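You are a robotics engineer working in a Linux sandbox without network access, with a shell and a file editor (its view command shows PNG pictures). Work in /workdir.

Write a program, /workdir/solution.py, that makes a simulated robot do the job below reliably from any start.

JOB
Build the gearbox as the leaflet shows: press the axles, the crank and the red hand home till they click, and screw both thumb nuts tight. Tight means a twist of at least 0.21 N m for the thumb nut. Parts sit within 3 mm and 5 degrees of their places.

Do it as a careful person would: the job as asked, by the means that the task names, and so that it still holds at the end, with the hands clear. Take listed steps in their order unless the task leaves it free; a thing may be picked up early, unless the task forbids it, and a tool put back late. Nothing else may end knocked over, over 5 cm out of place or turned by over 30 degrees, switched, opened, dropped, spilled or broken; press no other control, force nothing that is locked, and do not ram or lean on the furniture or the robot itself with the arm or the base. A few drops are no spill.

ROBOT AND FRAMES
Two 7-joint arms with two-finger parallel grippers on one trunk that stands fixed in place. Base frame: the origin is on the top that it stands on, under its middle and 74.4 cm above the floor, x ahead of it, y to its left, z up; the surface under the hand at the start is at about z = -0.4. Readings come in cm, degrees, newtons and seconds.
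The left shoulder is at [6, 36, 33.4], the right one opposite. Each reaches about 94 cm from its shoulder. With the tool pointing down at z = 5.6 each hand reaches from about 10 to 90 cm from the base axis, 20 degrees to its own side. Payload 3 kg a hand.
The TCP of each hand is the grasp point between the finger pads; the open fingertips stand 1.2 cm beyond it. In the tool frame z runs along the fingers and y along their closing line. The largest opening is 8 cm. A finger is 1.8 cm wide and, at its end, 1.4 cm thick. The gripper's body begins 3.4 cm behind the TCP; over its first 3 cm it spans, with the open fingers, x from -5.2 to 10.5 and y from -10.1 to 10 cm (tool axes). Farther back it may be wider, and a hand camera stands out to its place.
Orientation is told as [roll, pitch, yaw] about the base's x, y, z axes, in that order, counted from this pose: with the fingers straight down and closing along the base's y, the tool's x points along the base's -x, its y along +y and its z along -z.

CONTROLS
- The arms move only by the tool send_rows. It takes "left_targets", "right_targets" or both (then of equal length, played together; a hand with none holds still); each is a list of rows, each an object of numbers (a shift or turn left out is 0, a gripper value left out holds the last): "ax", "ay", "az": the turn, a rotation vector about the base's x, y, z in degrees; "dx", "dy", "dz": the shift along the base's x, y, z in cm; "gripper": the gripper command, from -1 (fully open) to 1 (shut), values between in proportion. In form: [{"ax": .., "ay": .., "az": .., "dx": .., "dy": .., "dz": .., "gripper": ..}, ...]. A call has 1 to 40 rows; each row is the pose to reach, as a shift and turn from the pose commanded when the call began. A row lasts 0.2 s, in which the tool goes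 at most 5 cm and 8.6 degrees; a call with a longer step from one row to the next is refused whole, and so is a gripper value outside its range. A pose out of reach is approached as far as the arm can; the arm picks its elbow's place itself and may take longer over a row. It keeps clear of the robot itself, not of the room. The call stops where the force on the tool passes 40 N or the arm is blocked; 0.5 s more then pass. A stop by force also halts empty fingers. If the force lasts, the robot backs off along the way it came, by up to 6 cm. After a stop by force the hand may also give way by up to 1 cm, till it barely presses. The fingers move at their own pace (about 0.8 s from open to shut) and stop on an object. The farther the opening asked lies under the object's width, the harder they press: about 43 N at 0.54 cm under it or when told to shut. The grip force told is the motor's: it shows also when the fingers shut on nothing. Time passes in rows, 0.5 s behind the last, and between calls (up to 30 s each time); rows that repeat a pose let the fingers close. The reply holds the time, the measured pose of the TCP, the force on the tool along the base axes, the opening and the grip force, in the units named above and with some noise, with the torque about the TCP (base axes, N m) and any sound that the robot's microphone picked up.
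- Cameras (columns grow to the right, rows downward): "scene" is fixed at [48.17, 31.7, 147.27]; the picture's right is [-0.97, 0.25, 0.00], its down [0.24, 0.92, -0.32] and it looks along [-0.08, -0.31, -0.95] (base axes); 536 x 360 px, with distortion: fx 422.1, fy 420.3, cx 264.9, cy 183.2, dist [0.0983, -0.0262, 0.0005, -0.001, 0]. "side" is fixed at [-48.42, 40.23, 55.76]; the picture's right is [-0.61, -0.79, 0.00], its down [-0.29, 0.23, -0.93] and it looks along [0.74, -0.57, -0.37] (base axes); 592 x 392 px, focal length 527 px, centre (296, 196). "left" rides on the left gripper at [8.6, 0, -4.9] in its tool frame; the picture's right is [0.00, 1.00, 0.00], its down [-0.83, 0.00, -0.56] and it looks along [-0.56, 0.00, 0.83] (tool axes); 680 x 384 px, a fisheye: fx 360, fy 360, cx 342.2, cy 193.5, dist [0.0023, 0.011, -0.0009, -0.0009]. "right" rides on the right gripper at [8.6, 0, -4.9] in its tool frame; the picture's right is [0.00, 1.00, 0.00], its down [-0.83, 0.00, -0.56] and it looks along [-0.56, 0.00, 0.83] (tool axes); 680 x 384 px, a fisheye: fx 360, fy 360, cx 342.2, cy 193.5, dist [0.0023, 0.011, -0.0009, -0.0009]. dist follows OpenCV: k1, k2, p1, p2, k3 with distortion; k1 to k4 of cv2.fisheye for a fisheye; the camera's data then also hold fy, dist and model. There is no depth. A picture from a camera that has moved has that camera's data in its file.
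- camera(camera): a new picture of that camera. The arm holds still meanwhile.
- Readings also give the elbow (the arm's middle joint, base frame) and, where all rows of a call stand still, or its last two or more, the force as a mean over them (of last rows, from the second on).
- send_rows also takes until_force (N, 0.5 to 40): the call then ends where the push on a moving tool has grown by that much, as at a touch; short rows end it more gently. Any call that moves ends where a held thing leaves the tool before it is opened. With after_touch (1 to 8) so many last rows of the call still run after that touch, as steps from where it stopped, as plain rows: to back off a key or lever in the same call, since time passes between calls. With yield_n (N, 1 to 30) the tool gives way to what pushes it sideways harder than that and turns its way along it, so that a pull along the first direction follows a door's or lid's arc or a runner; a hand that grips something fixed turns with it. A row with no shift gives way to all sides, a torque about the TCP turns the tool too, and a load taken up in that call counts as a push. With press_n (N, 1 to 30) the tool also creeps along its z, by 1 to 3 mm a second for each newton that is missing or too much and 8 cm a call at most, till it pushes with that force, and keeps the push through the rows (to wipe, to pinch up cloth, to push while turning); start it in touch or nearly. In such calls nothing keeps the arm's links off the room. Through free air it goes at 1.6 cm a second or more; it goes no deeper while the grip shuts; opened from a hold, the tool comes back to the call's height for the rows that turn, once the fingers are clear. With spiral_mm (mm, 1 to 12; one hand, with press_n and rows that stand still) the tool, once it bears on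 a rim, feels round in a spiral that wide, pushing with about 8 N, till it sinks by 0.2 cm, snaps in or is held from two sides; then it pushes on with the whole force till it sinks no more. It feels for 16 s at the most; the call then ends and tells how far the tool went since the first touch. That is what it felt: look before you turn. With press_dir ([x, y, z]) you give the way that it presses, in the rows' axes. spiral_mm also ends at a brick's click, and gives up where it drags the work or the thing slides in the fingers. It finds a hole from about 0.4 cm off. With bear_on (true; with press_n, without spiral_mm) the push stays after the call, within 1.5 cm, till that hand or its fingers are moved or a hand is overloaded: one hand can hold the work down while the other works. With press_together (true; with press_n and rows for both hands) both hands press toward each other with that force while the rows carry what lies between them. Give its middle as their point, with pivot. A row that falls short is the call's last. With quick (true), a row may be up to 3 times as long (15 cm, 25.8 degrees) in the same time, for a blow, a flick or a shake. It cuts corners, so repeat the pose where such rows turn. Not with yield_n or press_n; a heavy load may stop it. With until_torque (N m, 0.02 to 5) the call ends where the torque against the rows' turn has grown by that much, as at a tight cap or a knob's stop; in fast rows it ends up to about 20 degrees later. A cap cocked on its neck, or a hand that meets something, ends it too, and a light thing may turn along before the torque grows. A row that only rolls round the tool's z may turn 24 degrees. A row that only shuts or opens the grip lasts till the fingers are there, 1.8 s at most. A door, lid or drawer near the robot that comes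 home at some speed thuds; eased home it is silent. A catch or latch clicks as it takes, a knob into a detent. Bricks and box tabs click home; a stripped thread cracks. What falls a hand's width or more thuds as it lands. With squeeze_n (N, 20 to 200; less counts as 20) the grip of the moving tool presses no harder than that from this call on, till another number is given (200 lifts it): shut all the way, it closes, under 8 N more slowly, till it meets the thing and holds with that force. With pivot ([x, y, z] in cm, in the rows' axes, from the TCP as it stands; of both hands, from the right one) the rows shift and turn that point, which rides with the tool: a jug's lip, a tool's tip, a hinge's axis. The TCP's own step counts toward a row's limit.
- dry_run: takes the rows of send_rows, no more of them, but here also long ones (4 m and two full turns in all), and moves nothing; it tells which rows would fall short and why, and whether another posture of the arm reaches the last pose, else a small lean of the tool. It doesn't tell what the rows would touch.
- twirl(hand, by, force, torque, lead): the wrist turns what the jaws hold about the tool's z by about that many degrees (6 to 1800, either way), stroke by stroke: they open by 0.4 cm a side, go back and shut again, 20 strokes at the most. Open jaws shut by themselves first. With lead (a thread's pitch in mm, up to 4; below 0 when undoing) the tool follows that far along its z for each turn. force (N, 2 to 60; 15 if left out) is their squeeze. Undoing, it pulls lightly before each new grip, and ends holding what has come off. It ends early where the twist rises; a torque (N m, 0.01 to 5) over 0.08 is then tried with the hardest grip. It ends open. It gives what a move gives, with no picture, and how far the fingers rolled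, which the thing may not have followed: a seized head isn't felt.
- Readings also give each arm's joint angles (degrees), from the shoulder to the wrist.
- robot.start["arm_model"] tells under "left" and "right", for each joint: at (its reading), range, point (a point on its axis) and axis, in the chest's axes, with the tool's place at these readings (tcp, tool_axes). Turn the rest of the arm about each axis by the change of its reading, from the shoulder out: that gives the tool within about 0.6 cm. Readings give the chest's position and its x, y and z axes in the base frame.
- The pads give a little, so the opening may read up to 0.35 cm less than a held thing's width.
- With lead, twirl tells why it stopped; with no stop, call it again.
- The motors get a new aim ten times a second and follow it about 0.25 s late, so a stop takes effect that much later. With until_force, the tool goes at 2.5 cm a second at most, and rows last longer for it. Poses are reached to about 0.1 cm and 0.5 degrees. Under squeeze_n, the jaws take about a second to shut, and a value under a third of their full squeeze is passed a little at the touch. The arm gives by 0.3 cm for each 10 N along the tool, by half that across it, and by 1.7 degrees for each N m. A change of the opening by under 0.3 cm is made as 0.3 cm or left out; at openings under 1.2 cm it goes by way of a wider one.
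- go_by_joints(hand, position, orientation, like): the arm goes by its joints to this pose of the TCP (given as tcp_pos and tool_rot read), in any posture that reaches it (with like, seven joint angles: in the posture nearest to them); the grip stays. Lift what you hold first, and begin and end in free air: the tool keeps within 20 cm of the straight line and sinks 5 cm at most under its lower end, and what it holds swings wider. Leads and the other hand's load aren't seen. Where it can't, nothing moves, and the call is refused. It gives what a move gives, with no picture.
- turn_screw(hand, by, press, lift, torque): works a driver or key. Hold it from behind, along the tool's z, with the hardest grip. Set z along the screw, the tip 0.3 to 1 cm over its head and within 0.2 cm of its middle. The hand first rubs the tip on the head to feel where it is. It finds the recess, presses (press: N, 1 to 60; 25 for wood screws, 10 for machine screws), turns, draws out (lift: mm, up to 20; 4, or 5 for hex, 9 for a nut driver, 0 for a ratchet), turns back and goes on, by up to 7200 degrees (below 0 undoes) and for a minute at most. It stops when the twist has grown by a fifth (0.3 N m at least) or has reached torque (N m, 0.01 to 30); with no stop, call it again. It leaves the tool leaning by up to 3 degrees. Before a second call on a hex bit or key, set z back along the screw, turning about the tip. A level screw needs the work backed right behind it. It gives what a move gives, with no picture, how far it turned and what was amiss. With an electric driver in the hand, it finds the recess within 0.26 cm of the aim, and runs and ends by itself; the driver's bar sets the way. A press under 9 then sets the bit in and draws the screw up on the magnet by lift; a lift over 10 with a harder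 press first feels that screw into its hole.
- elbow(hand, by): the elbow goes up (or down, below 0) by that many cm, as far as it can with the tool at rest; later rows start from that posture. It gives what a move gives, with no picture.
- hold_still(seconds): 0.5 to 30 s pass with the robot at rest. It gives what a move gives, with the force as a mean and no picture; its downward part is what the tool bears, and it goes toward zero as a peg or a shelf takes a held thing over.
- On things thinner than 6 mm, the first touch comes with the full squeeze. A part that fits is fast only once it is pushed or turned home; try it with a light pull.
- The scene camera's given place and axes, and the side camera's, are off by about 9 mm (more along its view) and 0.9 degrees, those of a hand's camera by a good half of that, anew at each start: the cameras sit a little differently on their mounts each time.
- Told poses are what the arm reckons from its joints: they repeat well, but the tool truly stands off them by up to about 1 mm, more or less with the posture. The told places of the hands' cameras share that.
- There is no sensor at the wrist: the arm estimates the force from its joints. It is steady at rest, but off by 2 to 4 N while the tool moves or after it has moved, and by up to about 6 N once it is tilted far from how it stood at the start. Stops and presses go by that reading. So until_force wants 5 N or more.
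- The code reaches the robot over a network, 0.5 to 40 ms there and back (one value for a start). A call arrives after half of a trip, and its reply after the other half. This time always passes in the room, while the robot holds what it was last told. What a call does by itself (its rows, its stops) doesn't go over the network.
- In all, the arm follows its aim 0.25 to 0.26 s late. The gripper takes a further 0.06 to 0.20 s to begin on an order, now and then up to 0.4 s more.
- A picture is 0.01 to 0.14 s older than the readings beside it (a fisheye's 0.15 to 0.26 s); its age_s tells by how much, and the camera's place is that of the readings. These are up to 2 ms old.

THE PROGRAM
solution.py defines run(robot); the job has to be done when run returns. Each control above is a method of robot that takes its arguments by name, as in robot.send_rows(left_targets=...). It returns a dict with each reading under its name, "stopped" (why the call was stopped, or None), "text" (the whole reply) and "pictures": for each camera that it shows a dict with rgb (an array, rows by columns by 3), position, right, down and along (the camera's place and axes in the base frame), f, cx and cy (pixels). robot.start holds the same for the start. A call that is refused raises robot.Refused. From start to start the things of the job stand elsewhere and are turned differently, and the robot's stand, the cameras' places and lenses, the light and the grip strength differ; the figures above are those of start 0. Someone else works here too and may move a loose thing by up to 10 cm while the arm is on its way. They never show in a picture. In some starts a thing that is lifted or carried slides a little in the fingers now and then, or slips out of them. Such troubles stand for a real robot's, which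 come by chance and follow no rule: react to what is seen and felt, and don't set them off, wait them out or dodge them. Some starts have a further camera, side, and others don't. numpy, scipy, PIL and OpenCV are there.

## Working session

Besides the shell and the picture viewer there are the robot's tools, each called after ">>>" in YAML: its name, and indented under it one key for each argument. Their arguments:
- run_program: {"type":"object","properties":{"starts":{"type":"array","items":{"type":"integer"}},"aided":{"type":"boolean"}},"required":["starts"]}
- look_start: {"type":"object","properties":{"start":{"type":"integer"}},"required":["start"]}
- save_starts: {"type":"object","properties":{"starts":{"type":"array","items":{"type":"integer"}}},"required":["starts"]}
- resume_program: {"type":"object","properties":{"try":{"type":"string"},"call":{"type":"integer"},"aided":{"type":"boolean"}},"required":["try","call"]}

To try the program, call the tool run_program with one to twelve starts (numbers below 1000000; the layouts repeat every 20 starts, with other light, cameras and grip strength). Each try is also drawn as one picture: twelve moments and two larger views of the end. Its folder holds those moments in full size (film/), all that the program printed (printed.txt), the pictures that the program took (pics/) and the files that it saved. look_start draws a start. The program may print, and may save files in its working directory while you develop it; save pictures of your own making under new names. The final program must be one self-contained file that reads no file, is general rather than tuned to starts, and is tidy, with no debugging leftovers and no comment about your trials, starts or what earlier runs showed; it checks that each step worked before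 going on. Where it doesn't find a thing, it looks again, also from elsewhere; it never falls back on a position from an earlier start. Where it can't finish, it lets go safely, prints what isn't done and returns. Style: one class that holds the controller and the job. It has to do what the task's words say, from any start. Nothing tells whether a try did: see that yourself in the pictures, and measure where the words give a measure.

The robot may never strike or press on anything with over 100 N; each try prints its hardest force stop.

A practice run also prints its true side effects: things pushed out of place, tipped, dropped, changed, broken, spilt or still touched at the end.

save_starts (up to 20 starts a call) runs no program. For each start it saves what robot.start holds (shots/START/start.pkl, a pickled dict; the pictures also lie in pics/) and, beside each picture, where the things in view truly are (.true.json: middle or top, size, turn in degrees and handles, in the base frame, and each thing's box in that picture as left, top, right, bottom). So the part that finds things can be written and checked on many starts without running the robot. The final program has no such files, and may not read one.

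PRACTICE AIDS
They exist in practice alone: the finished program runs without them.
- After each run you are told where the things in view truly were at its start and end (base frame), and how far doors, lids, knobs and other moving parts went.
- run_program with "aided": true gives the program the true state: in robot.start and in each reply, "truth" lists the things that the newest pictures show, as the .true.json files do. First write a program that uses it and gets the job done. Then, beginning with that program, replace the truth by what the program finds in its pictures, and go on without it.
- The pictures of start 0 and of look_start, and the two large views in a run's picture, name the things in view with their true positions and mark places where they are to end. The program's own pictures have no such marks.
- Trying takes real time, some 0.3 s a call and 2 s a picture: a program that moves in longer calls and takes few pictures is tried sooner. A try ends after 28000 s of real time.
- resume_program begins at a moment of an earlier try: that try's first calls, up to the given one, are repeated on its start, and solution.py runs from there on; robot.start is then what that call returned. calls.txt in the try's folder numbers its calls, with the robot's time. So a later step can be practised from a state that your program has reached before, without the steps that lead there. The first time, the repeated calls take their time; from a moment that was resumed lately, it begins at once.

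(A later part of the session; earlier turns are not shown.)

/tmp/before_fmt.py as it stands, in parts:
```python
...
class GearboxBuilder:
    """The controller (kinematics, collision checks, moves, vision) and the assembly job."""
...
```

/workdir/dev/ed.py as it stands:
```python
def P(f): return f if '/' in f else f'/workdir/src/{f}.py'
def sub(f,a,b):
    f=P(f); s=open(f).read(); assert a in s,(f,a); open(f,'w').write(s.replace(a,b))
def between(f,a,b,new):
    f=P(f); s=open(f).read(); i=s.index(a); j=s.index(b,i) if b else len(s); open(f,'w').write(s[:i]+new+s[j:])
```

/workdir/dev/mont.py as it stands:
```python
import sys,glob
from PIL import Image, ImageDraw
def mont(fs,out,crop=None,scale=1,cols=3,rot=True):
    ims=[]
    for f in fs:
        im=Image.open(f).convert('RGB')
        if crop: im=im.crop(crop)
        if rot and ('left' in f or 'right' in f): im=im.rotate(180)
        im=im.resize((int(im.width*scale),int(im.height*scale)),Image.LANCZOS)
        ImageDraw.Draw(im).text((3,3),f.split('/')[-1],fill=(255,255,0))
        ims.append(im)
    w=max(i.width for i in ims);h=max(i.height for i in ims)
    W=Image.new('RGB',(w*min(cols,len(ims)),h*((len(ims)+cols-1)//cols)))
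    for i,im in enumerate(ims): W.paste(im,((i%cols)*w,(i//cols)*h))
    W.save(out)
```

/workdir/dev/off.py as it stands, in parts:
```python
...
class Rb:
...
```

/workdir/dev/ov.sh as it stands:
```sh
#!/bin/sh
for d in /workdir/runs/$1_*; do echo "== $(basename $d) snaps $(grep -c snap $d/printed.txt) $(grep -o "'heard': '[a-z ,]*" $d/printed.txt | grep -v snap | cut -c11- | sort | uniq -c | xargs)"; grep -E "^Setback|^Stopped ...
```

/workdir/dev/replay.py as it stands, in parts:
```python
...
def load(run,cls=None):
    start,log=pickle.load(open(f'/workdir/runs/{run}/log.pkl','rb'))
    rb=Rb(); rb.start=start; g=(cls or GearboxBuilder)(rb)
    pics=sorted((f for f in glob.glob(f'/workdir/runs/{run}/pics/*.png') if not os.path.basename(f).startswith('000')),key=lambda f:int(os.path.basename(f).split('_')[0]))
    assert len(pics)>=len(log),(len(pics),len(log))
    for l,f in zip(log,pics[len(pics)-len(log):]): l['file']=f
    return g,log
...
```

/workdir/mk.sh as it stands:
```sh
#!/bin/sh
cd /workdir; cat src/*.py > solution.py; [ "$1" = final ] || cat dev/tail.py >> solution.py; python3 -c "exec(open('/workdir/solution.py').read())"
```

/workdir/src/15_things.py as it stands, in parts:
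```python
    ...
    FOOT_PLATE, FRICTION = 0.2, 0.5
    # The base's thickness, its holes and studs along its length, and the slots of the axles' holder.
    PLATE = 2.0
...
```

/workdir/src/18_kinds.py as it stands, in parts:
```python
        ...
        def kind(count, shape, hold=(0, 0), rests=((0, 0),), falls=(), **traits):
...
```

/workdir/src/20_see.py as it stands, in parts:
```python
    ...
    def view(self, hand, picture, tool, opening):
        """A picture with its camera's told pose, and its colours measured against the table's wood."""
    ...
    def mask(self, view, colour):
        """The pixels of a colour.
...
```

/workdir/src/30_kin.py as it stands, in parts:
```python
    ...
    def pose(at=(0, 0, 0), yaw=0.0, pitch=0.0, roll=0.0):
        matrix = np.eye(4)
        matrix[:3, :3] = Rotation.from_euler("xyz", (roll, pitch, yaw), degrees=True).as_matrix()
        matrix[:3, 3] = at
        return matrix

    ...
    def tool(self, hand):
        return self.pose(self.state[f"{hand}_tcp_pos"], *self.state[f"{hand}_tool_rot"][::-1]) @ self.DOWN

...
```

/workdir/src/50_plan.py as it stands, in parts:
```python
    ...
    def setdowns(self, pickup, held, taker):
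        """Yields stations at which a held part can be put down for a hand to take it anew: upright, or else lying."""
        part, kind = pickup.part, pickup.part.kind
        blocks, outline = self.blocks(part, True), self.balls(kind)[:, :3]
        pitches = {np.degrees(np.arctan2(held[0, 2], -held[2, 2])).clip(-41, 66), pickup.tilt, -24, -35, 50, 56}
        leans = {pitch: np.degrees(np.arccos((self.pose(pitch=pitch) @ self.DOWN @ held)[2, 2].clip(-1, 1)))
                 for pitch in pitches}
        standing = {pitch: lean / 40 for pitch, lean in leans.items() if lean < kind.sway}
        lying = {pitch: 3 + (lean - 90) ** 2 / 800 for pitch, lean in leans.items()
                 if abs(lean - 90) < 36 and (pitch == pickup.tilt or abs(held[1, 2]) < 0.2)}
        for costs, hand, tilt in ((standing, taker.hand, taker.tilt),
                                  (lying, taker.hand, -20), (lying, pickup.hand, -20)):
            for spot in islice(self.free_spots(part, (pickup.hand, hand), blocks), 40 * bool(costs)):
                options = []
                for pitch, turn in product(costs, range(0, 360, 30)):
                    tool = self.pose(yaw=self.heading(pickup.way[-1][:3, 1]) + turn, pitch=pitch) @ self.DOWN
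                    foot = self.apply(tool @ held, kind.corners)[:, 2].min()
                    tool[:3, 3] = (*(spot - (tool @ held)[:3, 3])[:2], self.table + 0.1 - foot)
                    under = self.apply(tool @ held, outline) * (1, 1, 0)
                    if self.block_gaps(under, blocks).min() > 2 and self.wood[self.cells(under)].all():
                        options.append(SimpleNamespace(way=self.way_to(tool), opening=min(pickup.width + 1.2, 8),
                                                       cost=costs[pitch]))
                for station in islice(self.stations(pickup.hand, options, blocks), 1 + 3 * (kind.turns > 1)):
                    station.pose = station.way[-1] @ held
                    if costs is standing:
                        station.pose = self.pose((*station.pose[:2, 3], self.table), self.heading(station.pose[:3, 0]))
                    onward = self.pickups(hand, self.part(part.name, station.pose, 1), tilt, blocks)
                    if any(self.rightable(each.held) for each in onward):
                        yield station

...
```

```bash
cd /workdir && sh dev/ov.sh 053; grep -h "  support" runs/053*/printed.txt | xargs; cat > dev/cond.py <<'E'
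from off import *
import os
R=[]
for d in sorted(glob.glob('/workdir/shots/*'),key=lambda d:int(os.path.basename(d))):
    st=pickle.load(open(d+'/start.pkl','rb')); rb=Rb(); rb.start=st; g=GearboxBuilder(rb)
    for h in g.HANDS:
        v=g.view(h,st['pictures'][h],g.tool(h),8); w=g.tints[h][-1]; m=cv2.erode(g.mask(v,'wood'),np.ones((5,5)))>0; G=v.rgb.astype(np.float32)
        noise=np.median(np.abs(G-cv2.GaussianBlur(G,(0,0),1.5))[cv2.medianBlur(g.mask(v,'wood'),9)>0])/np.exp(w[2])
        cn=np.median(np.abs(v.tint[...,:2]-cv2.GaussianBlur(v.tint[...,:2],(0,0),3))[cv2.medianBlur(g.mask(v,'wood'),9)>0])
        Y=G.mean(2); g1=cv2.morphologyEx(Y,cv2.MORPH_GRADIENT,np.ones((2,2))); g2=cv2.morphologyEx(Y,cv2.MORPH_GRADIENT,np.ones((9,9))); e=(g2>60)&(g1>=cv2.dilate(g1,np.ones((3,3))))
        R.append((int(os.path.basename(d)),h=='right',*w,noise*100,cn*100,np.median(g1[e]/g2[e]),(v.rgb.max(2)>=250)[g.mask(v,'wood')>0].mean(),m.sum()/g.mask(v,'wood').sum()))
R=np.array(R); print(len(R))
for k,n in enumerate('rg gb light noise chroma sharp clip solid'.split(),2):
    o=R[:,k].argsort(); f=lambda i:f"{R[i,0]:.0f}{'lr'[int(R[i,1])]}:{R[i,k]:.2f}"
    print(n,*map(f,o[:5]),f'... {np.median(R[:,k]):.2f} ...',*map(f,o[-5:]))
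E
python3 dev/cond.py
```

```text
== 053_start114 snaps 6 
the base is not where it was.
 located base [15.83 2. -0.74] -> [15.82 1.93 -0.74] up 1.0 belief 0.85
The gearbox is built.
== 053_start117 snaps 6 
the fingers missed the white gear.
 located white gear [ 10.3 -10.72 -0.86] -> [ 5.94 -18.54 -0.86] up 1.0 belief 0.87
the white gear slipped.
 located white gear [ 6.81 -17.17 5.91] -> [ 12.65 -17.18 -0.86] up 1.0 belief 0.89
the bridge is not where it was.
 located bridge [42. 10. -0.85] -> [42.31 11.26 -0.84] up 1.0 belief 0.92
The gearbox is built.
== 053_start119 snaps 6 
the sleeve is not where it was.
 located sleeve [ 18.46 -30.74 -0.09] -> [ 18.36 -30.66 -0.09] up 1.0 belief 0.85
The gearbox is built.
support 0.38 support 0.41
118
rg 0r:0.10 1008r:0.10 2r:0.11 79r:0.11 73l:0.12 ... 0.20 ... 1005r:0.28 1018l:0.28 14l:0.29 11l:0.30 71r:0.40
gb 1008r:0.26 73l:0.27 63l:0.27 65l:0.27 10l:0.27 ... 0.37 ... 3r:0.44 17l:0.44 1007l:0.44 12l:0.45 71r:0.48
light 1003r:4.19 76l:4.21 66l:4.25 1r:4.25 1003l:4.28 ... 4.53 ... 11l:4.79 0l:4.79 64l:4.80 0r:4.80 64r:4.81
noise 19l:0.41 15r:0.43 78l:0.44 4r:0.48 14r:0.48 ... 0.88 ... 1008r:1.67 76r:1.69 66r:1.71 8l:1.75 79l:1.80
chroma 19l:0.22 64l:0.23 15r:0.23 78l:0.24 14r:0.25 ... 0.41 ... 8l:0.75 17r:0.76 1005r:0.77 66r:0.82 76r:0.85
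sharp 74r:0.29 71r:0.34 75l:0.36 64r:0.36 0r:0.36 ... 0.42 ... 1016r:0.51 63r:0.51 3r:0.52 7l:0.52 16r:0.52
clip 0l:0.00 0r:0.00 1l:0.00 1r:0.00 2l:0.00 ... 0.00 ... 1018r:0.00 1019l:0.00 1019r:0.00 1020l:0.00 1020r:0.00
solid 76r:0.82 11r:0.86 71r:0.91 66l:0.91 1011r:0.92 ... 0.96 ... 1014r:0.97 19r:0.97 1r:0.97 70r:0.97 65r:0.98
```

```bash
cd /workdir && grep -n -m1 -A24 "pick bridge" runs/053_start117/printed.txt | cut -d- -f2- | sed "s/  */ /g" | cut -c1-150; echo; grep -m1 -A12 "pick white" runs/053_start117/printed.txt | sed "s/  */ /g" | cut -c1-150; echo;  grep -B3 -E "^  support" runs/053_start114/printed.txt | sed "s/  */ /g" | cut -c1-150; grep STEP runs/053_start114/printed.txt | cut -d' ' -f4-6 | xargs; python3 - <<'E'
import pickle
for l in pickle.load(open('/workdir/runs/053_start117/log.pkl','rb'))[1]:
    t=[t['centre'] for t in l['truth'] or [] if 'bridge' in t['name']]
    if t and l['n']<260 and l['n']>90: print(l['n'],t[0],end='; ')
E
```

```text
0.87] tilt 0 w 3.2 cost 0.06 [ 54. 30. -0. 119. 0. 31. -37.]
 #103 r send [16.17 6.1 13.15] [-0.3 -0.1 59.8] F [ 0.1 -0.1 0.9] Tz 0.05 op 5.0 0.1 
 #104 r go_b [40.31 11.68 7.47] [ 0.1 0.1 91.1] F [-1.4 -0.8 2.1] Tz 0.1 op 5.0 0.2 
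 #106 look ([40.3, 11.6, -0.4], -89.0, 0, [-0.9, 0.1])
 agree pick 0.96
 #107 r send {'until_force': 20} [40.21 11.68 3.49] [ 0. 0. 91.1] F [ 0.6 -0.4 2.9] Tz 0.16 op 5.0 0.0 
 #108 r send {'until_force': 10} [40.24 11.71 0.44] [ 0. 0. 91.1] F [-0.5 -0.8 3.9] Tz 0.03 op 5.0 0.1 
 #109 r send {'squeeze_n': 200} [40.24 11.7 0.44] [ 0. 0. 91.1] F [-0.7 -0.8 3.8] Tz 0.02 op 3.15 23.6 
 #110 r send [40.23 11.7 3.51] [ 0. 0.1 91.1] F [ 0.3 -0.9 -1.2] Tz -0.18 op 3.15 23.4 
 #111 r send [40.28 11.67 7.52] [ 0.1 0.1 91.1] F [-0.9 -1. 0.4] Tz -0.11 op 3.15 22.8 
 picked: op 3.15 held [0.03 0. 1.31]
 #112 r go_b [42.04 7.86 13.81] [ 0. -23.8 90.8] F [-0.9 -0.5 0.6] Tz -0.26 op 3.15 22.9 
 #113 r send [42.02 9.49 10.16] [ 0. -23.8 90.9] F [-1.1 -1.1 2.6] Tz -0.06 op 3.15 23.0 
 #114 r send {'until_force': 7} [42. 9.47 7.15] [ 0. -23.8 90.9] F [-0.2 -0.4 3.5] Tz 0.02 op 3.15 22.8 
 #115 r send [42.01 9.47 7.15] [ 0. -23.8 90.9] F [-0.1 -0.5 4.2] Tz 0.0 op 4.46 0.0 
 #116 r send [42.04 9.45 10.13] [ 0. -23.8 90.9] F [ 0.4 -0.1 1.7] Tz -0.03 op 4.46 0.0 
 #117 r send [42.03 7.89 13.81] [ 0. -23.8 90.9] F [-0.6 0. 0.6] Tz -0.18 op 4.46 0.0 
 put down bridge [42. 10. -0.85] 1.0
STEP 0 # 117 axle -8.175 t 169.8 real 151 base [29.57 10.82 -0.85] -87.95
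 pick axle left [21.29 46.87 -0.29] tilt 41 w 0.8 cost 1.49 [-32. -8. -6. 161. 1. 67. 2.]
 #118 l send [25.59 52.41 69.31] [-0.1 9.8 39.9] F [-0.7 0.2 -1.1] Tz 0.04 op 2.56 0.1 
 #119 r go_b [ 54.51 -19.1 32.74] [-13.2 8.6 30.2] F [ 0.6 0.4 -0.7] Tz 0.0 op 4.46 0.1 
 #120 r go_b [ 25.55 -52.4 69.33] [ -0.1 9.8 -40.1] F [ 0.6 -1.1 2.2] Tz 0.09 op 4.46 0.0 
 #121 l go_b [23.42 48.72 13.66] [ 0.1 41.1 40.8] F [ 1. 0.8 -1.1] Tz -0.1 op 2.56 0.1 
 #123 look ([21.3, 46.8, 3.5], -170.0, 0, [-0.3, 7.2])

 pick white gear left [ 10.22 -10.71 -0.86] tilt 0 w 2.1 cost 0.98 [ 85. 13. 0. 143. -0. 24. -130.]
 #336 l send [25.59 52.44 69.29] [-0.2 10.1 39.9] F [-0.3 2.7 0.8] Tz -0.05 op 3.9 0.0 
 #337 r go_b [ 57.04 -23.89 45.6 ] [ 1. 5. 33.3] F [-0.3 -0.7 1.6] Tz 0.11 op 0.0 18.4 
 #338 r go_b [ 25.57 -52.43 69.32] [ 0.1 10. -39.7] F [ 2.2 -0.2 0.4] Tz -0.05 op 0.0 17.9 
 #339 l go_b [51.58 16.92 40.36] [ -4.3 2.3 -87.6] F [-1.1 2.6 0.8] Tz -0.12 op 3.9 0.0 
 #339 REFUSED go_by_joints it found no way there; nothing moved
 #340 l send [35.36 -5.91 23.37] [ -2.4 -0.2 -153.7] F [-1.9 2.6 0.7] Tz -0.14 op 3.9 0.0 
 #341 l send [ 10.28 -10.61 9.92] [ 0.2 0.1 145.2] F [-0.6 1.4 1.4] Tz 0.04 op 3.9 0.1 
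 #343 look ([10.3, -10.7, 1.3], -156.0, 0, [-0.9, 3.4])
 agree pick 0.87
 #344 l send {'until_force': 20} [ 10.32 -10.64 5.89] [ 0.2 0.1 145.2] F [-1.8 2.5 0.6] Tz 0.0 op 3.9 0.1 
 #345 l send {'until_force': 10} [ 10.34 -10.66 2.86] [ 0.2 0.1 145.3] F [-1.7 1.7 2.4] Tz 0.07 op 3.9 0.0 
 #346 l send {'squeeze_n': 200} [ 10.34 -10.66 2.86] [ 0.2 0.1 145.3] F [-1.6 1.8 2.4] Tz 0.07 op 0.0 17.5 

 #558 r send [17.98 16.11 14.84] [ -0.2 -19.8 81.5] F [-2.6 3.2 0. ] Tz -0.46 op 1.31 0.0 
 #559 r go_b [18.02 16.34 14.95] [ 0.1 -0.1 111.3] F [-3. 0.9 0.1] Tz 0.01 op 1.31 0.1 
 #561 look
 support 0.38
--
 #572 r send [12.85 -0.56 23.29] [-0.1 -0.2 40.1] F [-1.9 2.1 -0.7] Tz -0.17 op 1.34 0.0 
 #573 r go_b [18.04 16.25 14.88] [ 0.1 -0.2 111.3] F [-1.5 2.4 -0.3] Tz -0.06 op 1.34 0.1 
 #575 look
 support 0.41
94 axle -8.175 119 axle -2.725 140 axle 2.725 167 axle 8.175 189 short collar 212 short collar 236 medium collar 260 tall collar 281 pinion -8.175 312 white gear 341 blue gear 369 green gear 404 sleeve -14.48 435 sleeve 14.48 468 bridge 0.0 501 ring 8.175 533 nut -14.48 663 nut 14.48 795 crank -8.175 838 red hand
93 [40.3, 11.6, -0.4]; 99 [40.3, 11.6, -0.4]; 102 [40.3, 11.6, -0.4]; 106 [40.3, 11.6, -0.4]; 123 [42.3, 11.2, -0.4]; 133 [42.3, 11.2, -0.4]; 147 [42.3, 11.2, -0.4]; 157 [42.3, 11.2, -0.4]; 171 [42.3, 11.2, -0.4]; 180 [42.3, 11.2, -0.4]; 197 [42.3, 11.2, -0.4]; 207 [42.3, 11.2, -0.4]; 221 [42.3, 11.2, -0.4]; 231 [42.3, 11.2, -0.4]; 241 [42.3, 11.2, -0.4]; 246 [42.3, 11.2, -0.4]; 256 [42.3, 11.2, -0.4]; 
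```

```bash
cd /workdir && python3 - <<'E'
import sys; sys.path.insert(0,'dev')
from ed import *
sub('50_plan','''        leans = {pitch: np.degrees(np.arccos((self.pose(pitch=pitch) @ self.DOWN @ held)[2, 2].clip(-1, 1)))
                 for pitch in pitches}
''','''        ups = {pitch: (self.pose(pitch=pitch) @ self.DOWN @ held)[2, :3] for pitch in pitches}
        leans = {pitch: np.degrees(np.arccos(up[2].clip(-1, 1))) for pitch, up in ups.items()
                 if np.ptp(kind.corners @ up) < self.TALLEST}
''')
sub('15_things','''    # The base's thickness,''','''    # No part is let go leaning so that it stands taller than this.
    TALLEST = 8.5
    # The base's thickness,''')
E
./mk.sh
```

```text
(no output)
```

>>> save_starts:
  starts: [1021,1022,1023,1024,1025,1026,1027,1028,1030,1031,1032,1033,1034,1035,1036,1037,1038,1039,1040,1041]

```text
shots/1021: start.pkl, pics/000_scene.true.json, pics/000_right.true.json, pics/000_left.true.json, pics/000_side.true.json
shots/1022: start.pkl, pics/000_scene.true.json, pics/000_right.true.json, pics/000_left.true.json, pics/000_side.true.json
shots/1023: start.pkl, pics/000_scene.true.json, pics/000_right.true.json, pics/000_left.true.json, pics/000_side.true.json
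shots/1024: start.pkl, pics/000_scene.true.json, pics/000_right.true.json, pics/000_left.true.json, pics/000_side.true.json
shots/1025: start.pkl, pics/000_scene.true.json, pics/000_right.true.json, pics/000_left.true.json, pics/000_side.true.json
shots/1026: start.pkl, pics/000_scene.true.json, pics/000_right.true.json, pics/000_left.true.json, pics/000_side.true.json
shots/1027: start.pkl, pics/000_scene.true.json, pics/000_right.true.json, pics/000_left.true.json, pics/000_side.true.json
shots/1028: start.pkl, pics/000_scene.true.json, pics/000_right.true.json, pics/000_left.true.json, pics/000_side.true.json
shots/1030: start.pkl, pics/000_scene.true.json, pics/000_right.true.json, pics/000_left.true.json, pics/000_side.true.json
shots/1031: start.pkl, pics/000_scene.true.json, pics/000_right.true.json, pics/000_left.true.json, pics/000_side.true.json
shots/1032: start.pkl, pics/000_scene.true.json, pics/000_right.true.json, pics/000_left.true.json, pics/000_side.true.json
shots/1033: start.pkl, pics/000_scene.true.json, pics/000_right.true.json, pics/000_left.true.json, pics/000_side.true.json
shots/1034: start.pkl, pics/000_scene.true.json, pics/000_right.true.json, pics/000_left.true.json, pics/000_side.true.json
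shots/1035: start.pkl, pics/000_scene.true.json, pics/000_right.true.json, pics/000_left.true.json, pics/000_side.true.json
shots/1036: start.pkl, pics/000_scene.true.json, pics/000_right.true.json, pics/000_left.true.json, pics/000_side.true.json
shots/1037: start.pkl, pics/000_scene.true.json, pics/000_right.true.json, pics/000_left.true.json, pics/000_side.true.json
shots/1038: start.pkl, pics/000_scene.true.json, pics/000_right.true.json, pics/000_left.true.json, pics/000_side.true.json
shots/1039: start.pkl, pics/000_scene.true.json, pics/000_right.true.json, pics/000_left.true.json, pics/000_side.true.json
shots/1040: start.pkl, pics/000_scene.true.json, pics/000_right.true.json, pics/000_left.true.json, pics/000_side.true.json
shots/1041: start.pkl, pics/000_scene.true.json, pics/000_right.true.json, pics/000_left.true.json, pics/000_side.true.json
```

>>> save_starts:
  starts: [1042,1043,1044,1045,1046,1047,1048,1050,1051,1052,1053,1054,1055,1056,1057,1058,1059,1060,1061,1062]

```text
shots/1042: start.pkl, pics/000_scene.true.json, pics/000_right.true.json, pics/000_left.true.json, pics/000_side.true.json
shots/1043: start.pkl, pics/000_scene.true.json, pics/000_right.true.json, pics/000_left.true.json, pics/000_side.true.json
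shots/1044: start.pkl, pics/000_scene.true.json, pics/000_right.true.json, pics/000_left.true.json, pics/000_side.true.json
shots/1045: start.pkl, pics/000_scene.true.json, pics/000_right.true.json, pics/000_left.true.json, pics/000_side.true.json
shots/1046: start.pkl, pics/000_scene.true.json, pics/000_right.true.json, pics/000_left.true.json, pics/000_side.true.json
shots/1047: start.pkl, pics/000_scene.true.json, pics/000_right.true.json, pics/000_left.true.json, pics/000_side.true.json
shots/1048: start.pkl, pics/000_scene.true.json, pics/000_right.true.json, pics/000_left.true.json, pics/000_side.true.json
shots/1050: start.pkl, pics/000_scene.true.json, pics/000_right.true.json, pics/000_left.true.json, pics/000_side.true.json
shots/1051: start.pkl, pics/000_scene.true.json, pics/000_right.true.json, pics/000_left.true.json, pics/000_side.true.json
shots/1052: start.pkl, pics/000_scene.true.json, pics/000_right.true.json, pics/000_left.true.json, pics/000_side.true.json
shots/1053: start.pkl, pics/000_scene.true.json, pics/000_right.true.json, pics/000_left.true.json, pics/000_side.true.json
shots/1054: start.pkl, pics/000_scene.true.json, pics/000_right.true.json, pics/000_left.true.json, pics/000_side.true.json
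shots/1055: start.pkl, pics/000_scene.true.json, pics/000_right.true.json, pics/000_left.true.json, pics/000_side.true.json
shots/1056: start.pkl, pics/000_scene.true.json, pics/000_right.true.json, pics/000_left.true.json, pics/000_side.true.json
shots/1057: start.pkl, pics/000_scene.true.json, pics/000_right.true.json, pics/000_left.true.json, pics/000_side.true.json
shots/1058: start.pkl, pics/000_scene.true.json, pics/000_right.true.json, pics/000_left.true.json, pics/000_side.true.json
shots/1059: start.pkl, pics/000_scene.true.json, pics/000_right.true.json, pics/000_left.true.json, pics/000_side.true.json
shots/1060: start.pkl, pics/000_scene.true.json, pics/000_right.true.json, pics/000_left.true.json, pics/000_side.true.json
shots/1061: start.pkl, pics/000_scene.true.json, pics/000_right.true.json, pics/000_left.true.json, pics/000_side.true.json
shots/1062: start.pkl, pics/000_scene.true.json, pics/000_right.true.json, pics/000_left.true.json, pics/000_side.true.json
```

>>> save_starts:
  starts: [1063,1064,1065,1066,1067,1068,1070,1071,1072,1073,1074,1075,1076,1077,1078,1079,1080,1081,1082,1083]

```text
shots/1063: start.pkl, pics/000_scene.true.json, pics/000_right.true.json, pics/000_left.true.json, pics/000_side.true.json
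shots/1064: start.pkl, pics/000_scene.true.json, pics/000_right.true.json, pics/000_left.true.json, pics/000_side.true.json
shots/1065: start.pkl, pics/000_scene.true.json, pics/000_right.true.json, pics/000_left.true.json, pics/000_side.true.json
shots/1066: start.pkl, pics/000_scene.true.json, pics/000_right.true.json, pics/000_left.true.json, pics/000_side.true.json
shots/1067: start.pkl, pics/000_scene.true.json, pics/000_right.true.json, pics/000_left.true.json, pics/000_side.true.json
shots/1068: start.pkl, pics/000_scene.true.json, pics/000_right.true.json, pics/000_left.true.json, pics/000_side.true.json
shots/1070: start.pkl, pics/000_scene.true.json, pics/000_right.true.json, pics/000_left.true.json, pics/000_side.true.json
shots/1071: start.pkl, pics/000_scene.true.json, pics/000_right.true.json, pics/000_left.true.json, pics/000_side.true.json
shots/1072: start.pkl, pics/000_scene.true.json, pics/000_right.true.json, pics/000_left.true.json, pics/000_side.true.json
shots/1073: start.pkl, pics/000_scene.true.json, pics/000_right.true.json, pics/000_left.true.json, pics/000_side.true.json
shots/1074: start.pkl, pics/000_scene.true.json, pics/000_right.true.json, pics/000_left.true.json, pics/000_side.true.json
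shots/1075: start.pkl, pics/000_scene.true.json, pics/000_right.true.json, pics/000_left.true.json, pics/000_side.true.json
shots/1076: start.pkl, pics/000_scene.true.json, pics/000_right.true.json, pics/000_left.true.json, pics/000_side.true.json
shots/1077: start.pkl, pics/000_scene.true.json, pics/000_right.true.json, pics/000_left.true.json, pics/000_side.true.json
shots/1078: start.pkl, pics/000_scene.true.json, pics/000_right.true.json, pics/000_left.true.json, pics/000_side.true.json
shots/1079: start.pkl, pics/000_scene.true.json, pics/000_right.true.json, pics/000_left.true.json, pics/000_side.true.json
shots/1080: start.pkl, pics/000_scene.true.json, pics/000_right.true.json, pics/000_left.true.json, pics/000_side.true.json
shots/1081: start.pkl, pics/000_scene.true.json, pics/000_right.true.json, pics/000_left.true.json, pics/000_side.true.json
shots/1082: start.pkl, pics/000_scene.true.json, pics/000_right.true.json, pics/000_left.true.json, pics/000_side.true.json
shots/1083: start.pkl, pics/000_scene.true.json, pics/000_right.true.json, pics/000_left.true.json, pics/000_side.true.json
```

>>> save_starts:
  starts: [1084,1085,1086,1087,1088,1090,1091,1092,1093,1094,1095,1096,1097,1098,1099,1100,1101,1102,1103,1104]

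```text
shots/1084: start.pkl, pics/000_scene.true.json, pics/000_right.true.json, pics/000_left.true.json, pics/000_side.true.json
shots/1085: start.pkl, pics/000_scene.true.json, pics/000_right.true.json, pics/000_left.true.json, pics/000_side.true.json
shots/1086: start.pkl, pics/000_scene.true.json, pics/000_right.true.json, pics/000_left.true.json, pics/000_side.true.json
shots/1087: start.pkl, pics/000_scene.true.json, pics/000_right.true.json, pics/000_left.true.json, pics/000_side.true.json
shots/1088: start.pkl, pics/000_scene.true.json, pics/000_right.true.json, pics/000_left.true.json, pics/000_side.true.json
shots/1090: start.pkl, pics/000_scene.true.json, pics/000_right.true.json, pics/000_left.true.json, pics/000_side.true.json
shots/1091: start.pkl, pics/000_scene.true.json, pics/000_right.true.json, pics/000_left.true.json, pics/000_side.true.json
shots/1092: start.pkl, pics/000_scene.true.json, pics/000_right.true.json, pics/000_left.true.json, pics/000_side.true.json
shots/1093: start.pkl, pics/000_scene.true.json, pics/000_right.true.json, pics/000_left.true.json, pics/000_side.true.json
shots/1094: start.pkl, pics/000_scene.true.json, pics/000_right.true.json, pics/000_left.true.json, pics/000_side.true.json
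shots/1095: start.pkl, pics/000_scene.true.json, pics/000_right.true.json, pics/000_left.true.json, pics/000_side.true.json
shots/1096: start.pkl, pics/000_scene.true.json, pics/000_right.true.json, pics/000_left.true.json, pics/000_side.true.json
shots/1097: start.pkl, pics/000_scene.true.json, pics/000_right.true.json, pics/000_left.true.json, pics/000_side.true.json
shots/1098: start.pkl, pics/000_scene.true.json, pics/000_right.true.json, pics/000_left.true.json, pics/000_side.true.json
shots/1099: start.pkl, pics/000_scene.true.json, pics/000_right.true.json, pics/000_left.true.json, pics/000_side.true.json
shots/1100: start.pkl, pics/000_scene.true.json, pics/000_right.true.json, pics/000_left.true.json, pics/000_side.true.json
shots/1101: start.pkl, pics/000_scene.true.json, pics/000_right.true.json, pics/000_left.true.json, pics/000_side.true.json
shots/1102: start.pkl, pics/000_scene.true.json, pics/000_right.true.json, pics/000_left.true.json, pics/000_side.true.json
shots/1103: start.pkl, pics/000_scene.true.json, pics/000_right.true.json, pics/000_left.true.json, pics/000_side.true.json
shots/1104: start.pkl, pics/000_scene.true.json, pics/000_right.true.json, pics/000_left.true.json, pics/000_side.true.json
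```

```bash
cd /workdir && python3 dev/cond.py
```

```text
278
rg 1097r:0.08 0r:0.10 1056r:0.10 1008r:0.10 1074r:0.11 ... 0.19 ... 1005r:0.28 1018l:0.28 14l:0.29 11l:0.30 71r:0.40
gb 1008r:0.26 73l:0.27 1034l:0.27 63l:0.27 1046r:0.27 ... 0.36 ... 3r:0.44 17l:0.44 1007l:0.44 12l:0.45 71r:0.48
light 1071r:4.12 1003r:4.19 1034r:4.19 76l:4.21 1078l:4.24 ... 4.54 ... 1079l:4.82 1057l:4.82 1091l:4.83 1065r:4.97 1022l:5.08
noise 1022l:0.37 1064r:0.38 1026r:0.38 19l:0.41 1061l:0.43 ... 0.86 ... 1031r:1.74 8l:1.75 79l:1.80 1037l:1.83 1085l:2.17
chroma 1022l:0.20 1064r:0.20 1026r:0.22 19l:0.22 1061l:0.23 ... 0.40 ... 1040r:0.79 1066r:0.80 66r:0.82 1031r:0.83 76r:0.85
sharp 1054r:0.12 74r:0.29 1064r:0.31 1084r:0.33 1094r:0.34 ... 0.42 ... 3r:0.52 7l:0.52 16r:0.52 1051l:0.52 1093l:0.54
clip 0l:0.00 0r:0.00 1l:0.00 1r:0.00 2l:0.00 ... 0.00 ... 1102r:0.00 1103l:0.00 1103r:0.00 1104l:0.00 1104r:0.00
solid 1051r:0.74 1031r:0.79 76r:0.82 1091r:0.82 11r:0.86 ... 0.96 ... 65r:0.98 1045r:0.98 1064r:0.98 1090r:0.98 1088r:0.98
```

```bash
cd /workdir && python3 -c "
import sys; sys.path.insert(0,'dev')
from mont import mont
mont([f'shots/{s}/pics/000_{h}.png' for s,h in ((71,'right'),(1022,'left'),(1054,'right'),(1085,'left'),(74,'right'),(1071,'right'))],'v/a.png',scale=.75)"
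```

```text
(no output)
```

View /workdir/v/a.png

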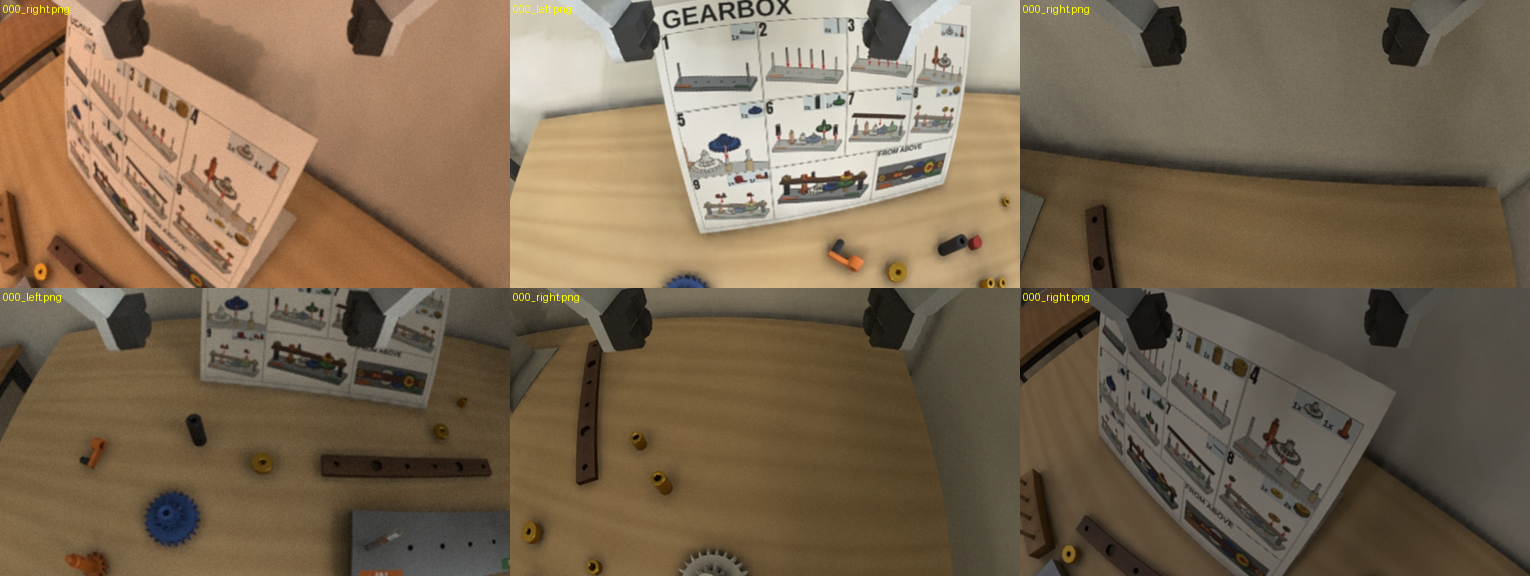

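>>> run_program:
  starts: [71,1022,1085,1071]
  aided: true

```text
start 71: the program ran to its end; ended at 2129 s after 1057 calls; force stops 0; side effects: none; picture: runs/059_start71/film.png
truly, at the start (base frame, cm): gearbox base middle [25.7, 17.3, 4.5], turned -130.0 degrees; short brass collar middle [13.9, 21.0, -0.4], turned -107.0 degrees; short brass collar middle [8.8, 11.9, -0.4], turned -35.0 degrees; medium brass collar middle [-10.2, -18.3, 0.1], turned -155.0 degrees; tall brass collar middle [6.9, 6.9, 0.7], turned -20.0 degrees; input pinion middle [45.7, 55.4, 2.5], turned -134.0 degrees; double gear middle [12.3, -5.2, 1.2], turned -37.0 degrees; double gear middle [24.5, 40.7, 0.7], turned -88.0 degrees; output gear middle [10.1, -19.1, 1.7], turned 30.0 degrees; pillar sleeve middle [45.4, 45.5, 1.8], turned -64.0 degrees; pillar sleeve middle [0.2, -21.6, 1.8], turned -143.0 degrees; wooden bridge middle [40.3, 8.0, -0.4], turned -116.0 degrees; scale ring middle [38.8, -22.3, -0.5], turned -145.0 degrees; steel axle middle [52.2, 38.8, 3.4], turned 127.0 degrees; steel axle middle [49.0, 36.4, 3.4], turned 127.0 degrees; steel axle middle [45.8, 34.0, 3.4], turned 127.0 degrees
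truly, at the end (base frame, cm): gearbox base middle [25.6, 17.2, 4.5], turned -130.0 degrees; short brass collar middle [27.4, 19.3, 1.6], turned -93.0 degrees; short brass collar middle [30.9, 23.4, 1.6], turned 71.0 degrees; medium brass collar middle [23.9, 15.1, 2.1], turned 118.0 degrees; tall brass collar middle [20.3, 11.0, 2.7], turned 7.0 degrees; input pinion middle [31.0, 23.5, 5.5], turned 168.0 degrees; double gear middle [27.4, 19.3, 4.2], turned -12.0 degrees; double gear middle [23.9, 15.1, 4.8], turned -171.0 degrees; output gear middle [20.3, 10.9, 6.9], turned -38.0 degrees; pillar sleeve middle [35.0, 28.3, 3.8], turned -93.0 degrees; pillar sleeve middle [16.3, 6.2, 3.8], turned 124.0 degrees; wooden bridge middle [25.6, 17.2, 6.9], turned -130.0 degrees; scale ring middle [20.3, 11.0, 7.9], turned -141.0 degrees; steel axle middle [20.3, 10.9, 3.6], turned 96.0 degrees; steel axle middle [23.9, 15.1, 3.6], turned 157.0 degrees; steel axle middle [27.4, 19.3, 3.6], turned 142.0 degrees

start 1022: the program ran to its end; ended at 1834 s after 995 calls; force stops 0; side effects: none; picture: runs/059_start1022/film.png
truly, at the start (base frame, cm): gearbox base middle [26.7, -31.2, 5.1], turned -109.0 degrees; short brass collar middle [44.2, -45.8, 0.2], turned 85.0 degrees; short brass collar middle [59.0, -52.9, 0.2], turned 158.0 degrees; medium brass collar middle [45.0, -41.4, 0.8], turned 14.0 degrees; tall brass collar middle [32.8, -62.7, 1.3], turned -60.0 degrees; input pinion middle [26.9, -0.8, 3.2], turned 46.0 degrees; double gear middle [18.7, -63.2, 1.9], turned 48.0 degrees; double gear middle [47.4, 5.2, 1.3], turned 88.0 degrees; output gear middle [38.6, -76.9, 2.4], turned -134.0 degrees; pillar sleeve middle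 [52.7, -34.0, 2.4], turned -114.0 degrees; pillar sleeve middle [46.6, -56.4, 2.4], turned 135.0 degrees; wooden bridge middle [42.8, -21.9, 0.2], turned -91.0 degrees; scale ring middle [34.9, -54.0, 0.2], turned 145.0 degrees; steel axle middle [17.5, 1.5, 4.1], turned -176.0 degrees; steel axle middle [17.8, -2.5, 4.1], turned -176.0 degrees; steel axle middle [18.0, -6.5, 4.1], turned -176.0 degrees
truly, at the end (base frame, cm): gearbox base middle [26.7, -31.1, 5.1], turned -110.0 degrees; short brass collar middle [27.6, -28.6, 2.2], turned 117.0 degrees; short brass collar middle [29.4, -23.5, 2.2], turned -142.0 degrees; medium brass collar middle [25.7, -33.7, 2.8], turned 50.0 degrees; tall brass collar middle [23.9, -38.8, 3.3], turned -36.0 degrees; input pinion middle [29.5, -23.4, 6.2], turned -49.0 degrees; double gear middle [27.6, -28.6, 4.9], turned -141.0 degrees; double gear middle [25.8, -33.6, 5.4], turned 102.0 degrees; output gear middle [23.9, -38.8, 7.6], turned -66.0 degrees; pillar sleeve middle [21.7, -44.7, 4.4], turned -133.0 degrees; pillar sleeve middle [31.6, -17.5, 4.4], turned -154.0 degrees; wooden bridge middle [26.7, -31.1, 7.6], turned -110.0 degrees; scale ring middle [23.9, -38.8, 8.5], turned -159.0 degrees; steel axle middle [23.9, -38.8, 4.3], turned -128.0 degrees; steel axle middle [25.7, -33.7, 4.3], turned -137.0 degrees; steel axle middle [27.6, -28.5, 4.3], turned -126.0 degrees

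start 1085: the program ran to its end; ended at 1593 s after 894 calls; force stops 2, the hardest at 42 N; side effects: none; picture: runs/059_start1085/film.png
truly, at the start (base frame, cm): gearbox base middle [32.2, 21.3, 4.5], turned -97.0 degrees; short brass collar middle [33.5, -16.3, -0.4], turned 73.0 degrees; short brass collar middle [20.8, 26.0, -0.4], turned 25.0 degrees; medium brass collar middle [59.3, 7.0, 0.2], turned -9.0 degrees; tall brass collar middle [9.4, 20.1, 0.7], turned -91.0 degrees; input pinion middle [30.8, 70.8, 2.6], turned -78.0 degrees; double gear middle [29.7, -2.3, 1.3], turned -81.0 degrees; double gear middle [38.7, 60.5, 0.7], turned -52.0 degrees; output gear middle [10.4, -10.5, 1.8], turned -178.0 degrees; pillar sleeve middle [51.1, 57.9, 1.8], turned -26.0 degrees; pillar sleeve middle [21.5, -15.4, 1.8], turned -165.0 degrees; wooden bridge middle [45.5, 23.5, -0.4], turned -94.0 degrees; scale ring middle [47.0, -11.0, -0.4], turned 14.0 degrees; steel axle middle [14.2, 64.5, 3.5], turned -146.0 degrees; steel axle middle [16.4, 61.2, 3.5], turned -146.0 degrees; steel axle middle [18.6, 57.9, 3.5], turned -146.0 degrees
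truly, at the end (base frame, cm): gearbox base middle [32.2, 21.3, 4.5], turned -98.0 degrees; short brass collar middle [32.6, 24.0, 1.6], turned -16.0 degrees; medium brass collar middle [31.9, 18.5, 2.2], turned 26.0 degrees; input pinion middle [33.3, 29.3, 5.6], turned -134.0 degrees; double gear middle [32.6, 24.0, 4.3], turned -96.0 degrees; double gear middle [31.9, 18.5, 4.8], turned -126.0 degrees; output gear middle [31.1, 13.2, 7.0], turned -131.0 degrees; pillar sleeve middle [34.2, 35.6, 3.8], turned -71.0 degrees; pillar sleeve middle [30.2, 7.0, 3.8], turned 170.0 degrees; wooden bridge middle [32.2, 21.3, 7.0], turned -98.0 degrees; scale ring middle [31.1, 13.2, 7.9], turned 62.0 degrees; steel axle middle [31.1, 13.2, 3.7], turned 159.0 degrees; steel axle middle [31.9, 18.6, 3.7], turned 172.0 degrees; steel axle middle [32.6, 24.0, 3.7], turned -174.0 degrees; steel axle middle [33.3, 29.4, 3.7], turned -142.0 degrees; thumb nut middle [30.2, 6.9, 8.3], turned 34.0 degrees

start 1071: the program ran to its end; ended at 2104 s after 1050 calls; force stops 0; side effects: none; picture: runs/059_start1071/film.png
truly, at the start (base frame, cm): gearbox base middle [25.1, 24.3, 5.1], turned -130.0 degrees; short brass collar middle [13.3, 28.0, 0.2], turned -107.0 degrees; short brass collar middle [8.2, 18.9, 0.2], turned -35.0 degrees; medium brass collar middle [-10.7, -11.3, 0.8], turned -155.0 degrees; tall brass collar middle [6.3, 14.0, 1.3], turned -20.0 degrees; input pinion middle [45.1, 62.5, 3.2], turned -134.0 degrees; double gear middle [11.8, 1.9, 1.9], turned -37.0 degrees; double gear middle [23.9, 47.8, 1.3], turned -88.0 degrees; output gear middle [9.5, -12.1, 2.4], turned 30.0 degrees; pillar sleeve middle [44.8, 52.6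, 2.4], turned -64.0 degrees; pillar sleeve middle [-0.3, -14.6, 2.4], turned -143.0 degrees; wooden bridge middle [39.8, 15.0, 0.2], turned -116.0 degrees; scale ring middle [38.2, -15.3, 0.2], turned -145.0 degrees; steel axle middle [51.6, 45.9, 4.1], turned 127.0 degrees; steel axle middle [48.5, 43.5, 4.1], turned 127.0 degrees; steel axle middle [45.3, 41.1, 4.1], turned 127.0 degrees
truly, at the end (base frame, cm): gearbox base middle [25.1, 24.2, 5.1], turned -130.0 degrees; short brass collar middle [30.5, 30.4, 2.2], turned 5.0 degrees; short brass collar middle [26.9, 26.3, 2.2], turned -83.0 degrees; medium brass collar middle [23.4, 22.2, 2.8], turned -27.0 degrees; tall brass collar middle [19.8, 18.1, 3.3], turned -6.0 degrees; input pinion middle [30.5, 30.5, 6.2], turned -116.0 degrees; double gear middle [26.9, 26.3, 4.9], turned -155.0 degrees; double gear middle [23.4, 22.2, 5.4], turned -116.0 degrees; output gear middle [19.8, 18.1, 7.6], turned -140.0 degrees; pillar sleeve middle [34.5, 35.3, 4.4], turned -82.0 degrees; pillar sleeve middle [15.7, 13.2, 4.4], turned 152.0 degrees; wooden bridge middle [25.2, 24.3, 7.6], turned 49.0 degrees; scale ring middle [19.8, 18.1, 8.6], turned -127.0 degrees; steel axle middle [26.9, 26.3, 4.3], turned 81.0 degrees; steel axle middle [23.4, 22.2, 4.3], turned 81.0 degrees; steel axle middle [19.8, 18.0, 4.3], turned 97.0 degrees
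```

```bash
cd /workdir && sh dev/ov.sh 054
```

```text
== 054_* snaps  
grep: /workdir/runs/054_*/printed.txt: No such file or directory
grep: /workdir/runs/054_*/printed.txt: No such file or directory
grep: /workdir/runs/054_*/printed.txt: No such file or directory
```

```bash
cd /workdir && sh dev/ov.sh 059; for d in runs/059*; do grep -hE "^  (support|agree)" $d/printed.txt | awk '$NF<0.6||$NF=="None"' | xargs; grep "^part" $d/printed.txt | awk '$NF<0.75' | xargs; grep END $d/printed.txt; done; python3 -c "
import sys; sys.path.insert(0,'dev')
from mont import mont
import glob,os
fs=[sorted(glob.glob(d+'/pics/*.png'),key=lambda f:int(os.path.basename(f).split('_')[0]))[-1] for d in sorted(glob.glob('runs/059*')+glob.glob('runs/053*'))]
print(os.listdir('runs/059_start71/film'))"
```

```text
== 059_start1022 snaps 6 
the white gear is not where it was.
 located white gear [32. -8. -0.27] -> [30.93 0.62 -0.31] up 1.0 belief 0.89
The gearbox is built.
== 059_start1071 snaps 6 
no hand got at the short collar.
 located short collar [12.35 21.97 -0.16] -> [11.89 21.82 -0.16] up 1.0 belief 0.92
the arm did not get there.
no hand got at the short collar.
 located short collar [15.42 25.73 -0.16] -> [13.39 28. -0.16] up 1.0 belief 0.85
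no hand got at the short collar.
 located short collar [18.37 28.47 -0.16] -> [13.57 28.1 -0.17] up 1.0 belief 0.86
no hand got at the short collar.
 located short collar [12.13 23.31 -0.17] -> [12.22 23.48 -0.17] up 1.0 belief 0.93
The gearbox is built.
== 059_start1085 snaps 6 
the base is not where it was.
 located base [32.15 21.34 -0.8 ] -> [32.21 21.3 -0.8 ] up 1.0 belief 0.96
The gearbox is built.
== 059_start71 snaps 6 
no hand got at the nut.
 located nut [-15.83 9.82 -0.9 ] -> [-15.74 9.73 -0.9 ] up 1.0 belief 0.96
the white gear is not where it was.
 located white gear [12.27 -5.12 -0.92] -> [10.6 -0.05 -0.94] up 1.0 belief 0.88
the blue gear slipped.
 located blue gear [24.36 40.72 -0.93] -> [24.5 40.99 -0.93] up 1.0 belief 0.92
the base is not where it was.
 located base [25.65 17.32 -0.9 ] -> [25.67 17.33 -0.9 ] up 1.0 belief 0.96
The gearbox is built.
agree pick 0.0

END t 1834.4 real 2644
support 0.54

END t 2103.7 real 3105
support 0.28 support 0.29
part sleeve [ 21.53 -15.49 -0.86] 0.71
END t 1592.5 real 2297
agree settle 0.5 agree pick 0.1 support 0.41
part nut [-11.79 -0.41 -0.9 ] 0.68
END t 2129.2 real 3145
['01_47s.png', '03_172s.png', '11_2129s.png', '04_303s.png', '08_1145s.png', '02_94s.png', '00_0s.png', '06_711s.png', '10_1743s.png', '09_1410s.png', '07_927s.png', '05_518s.png']
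```

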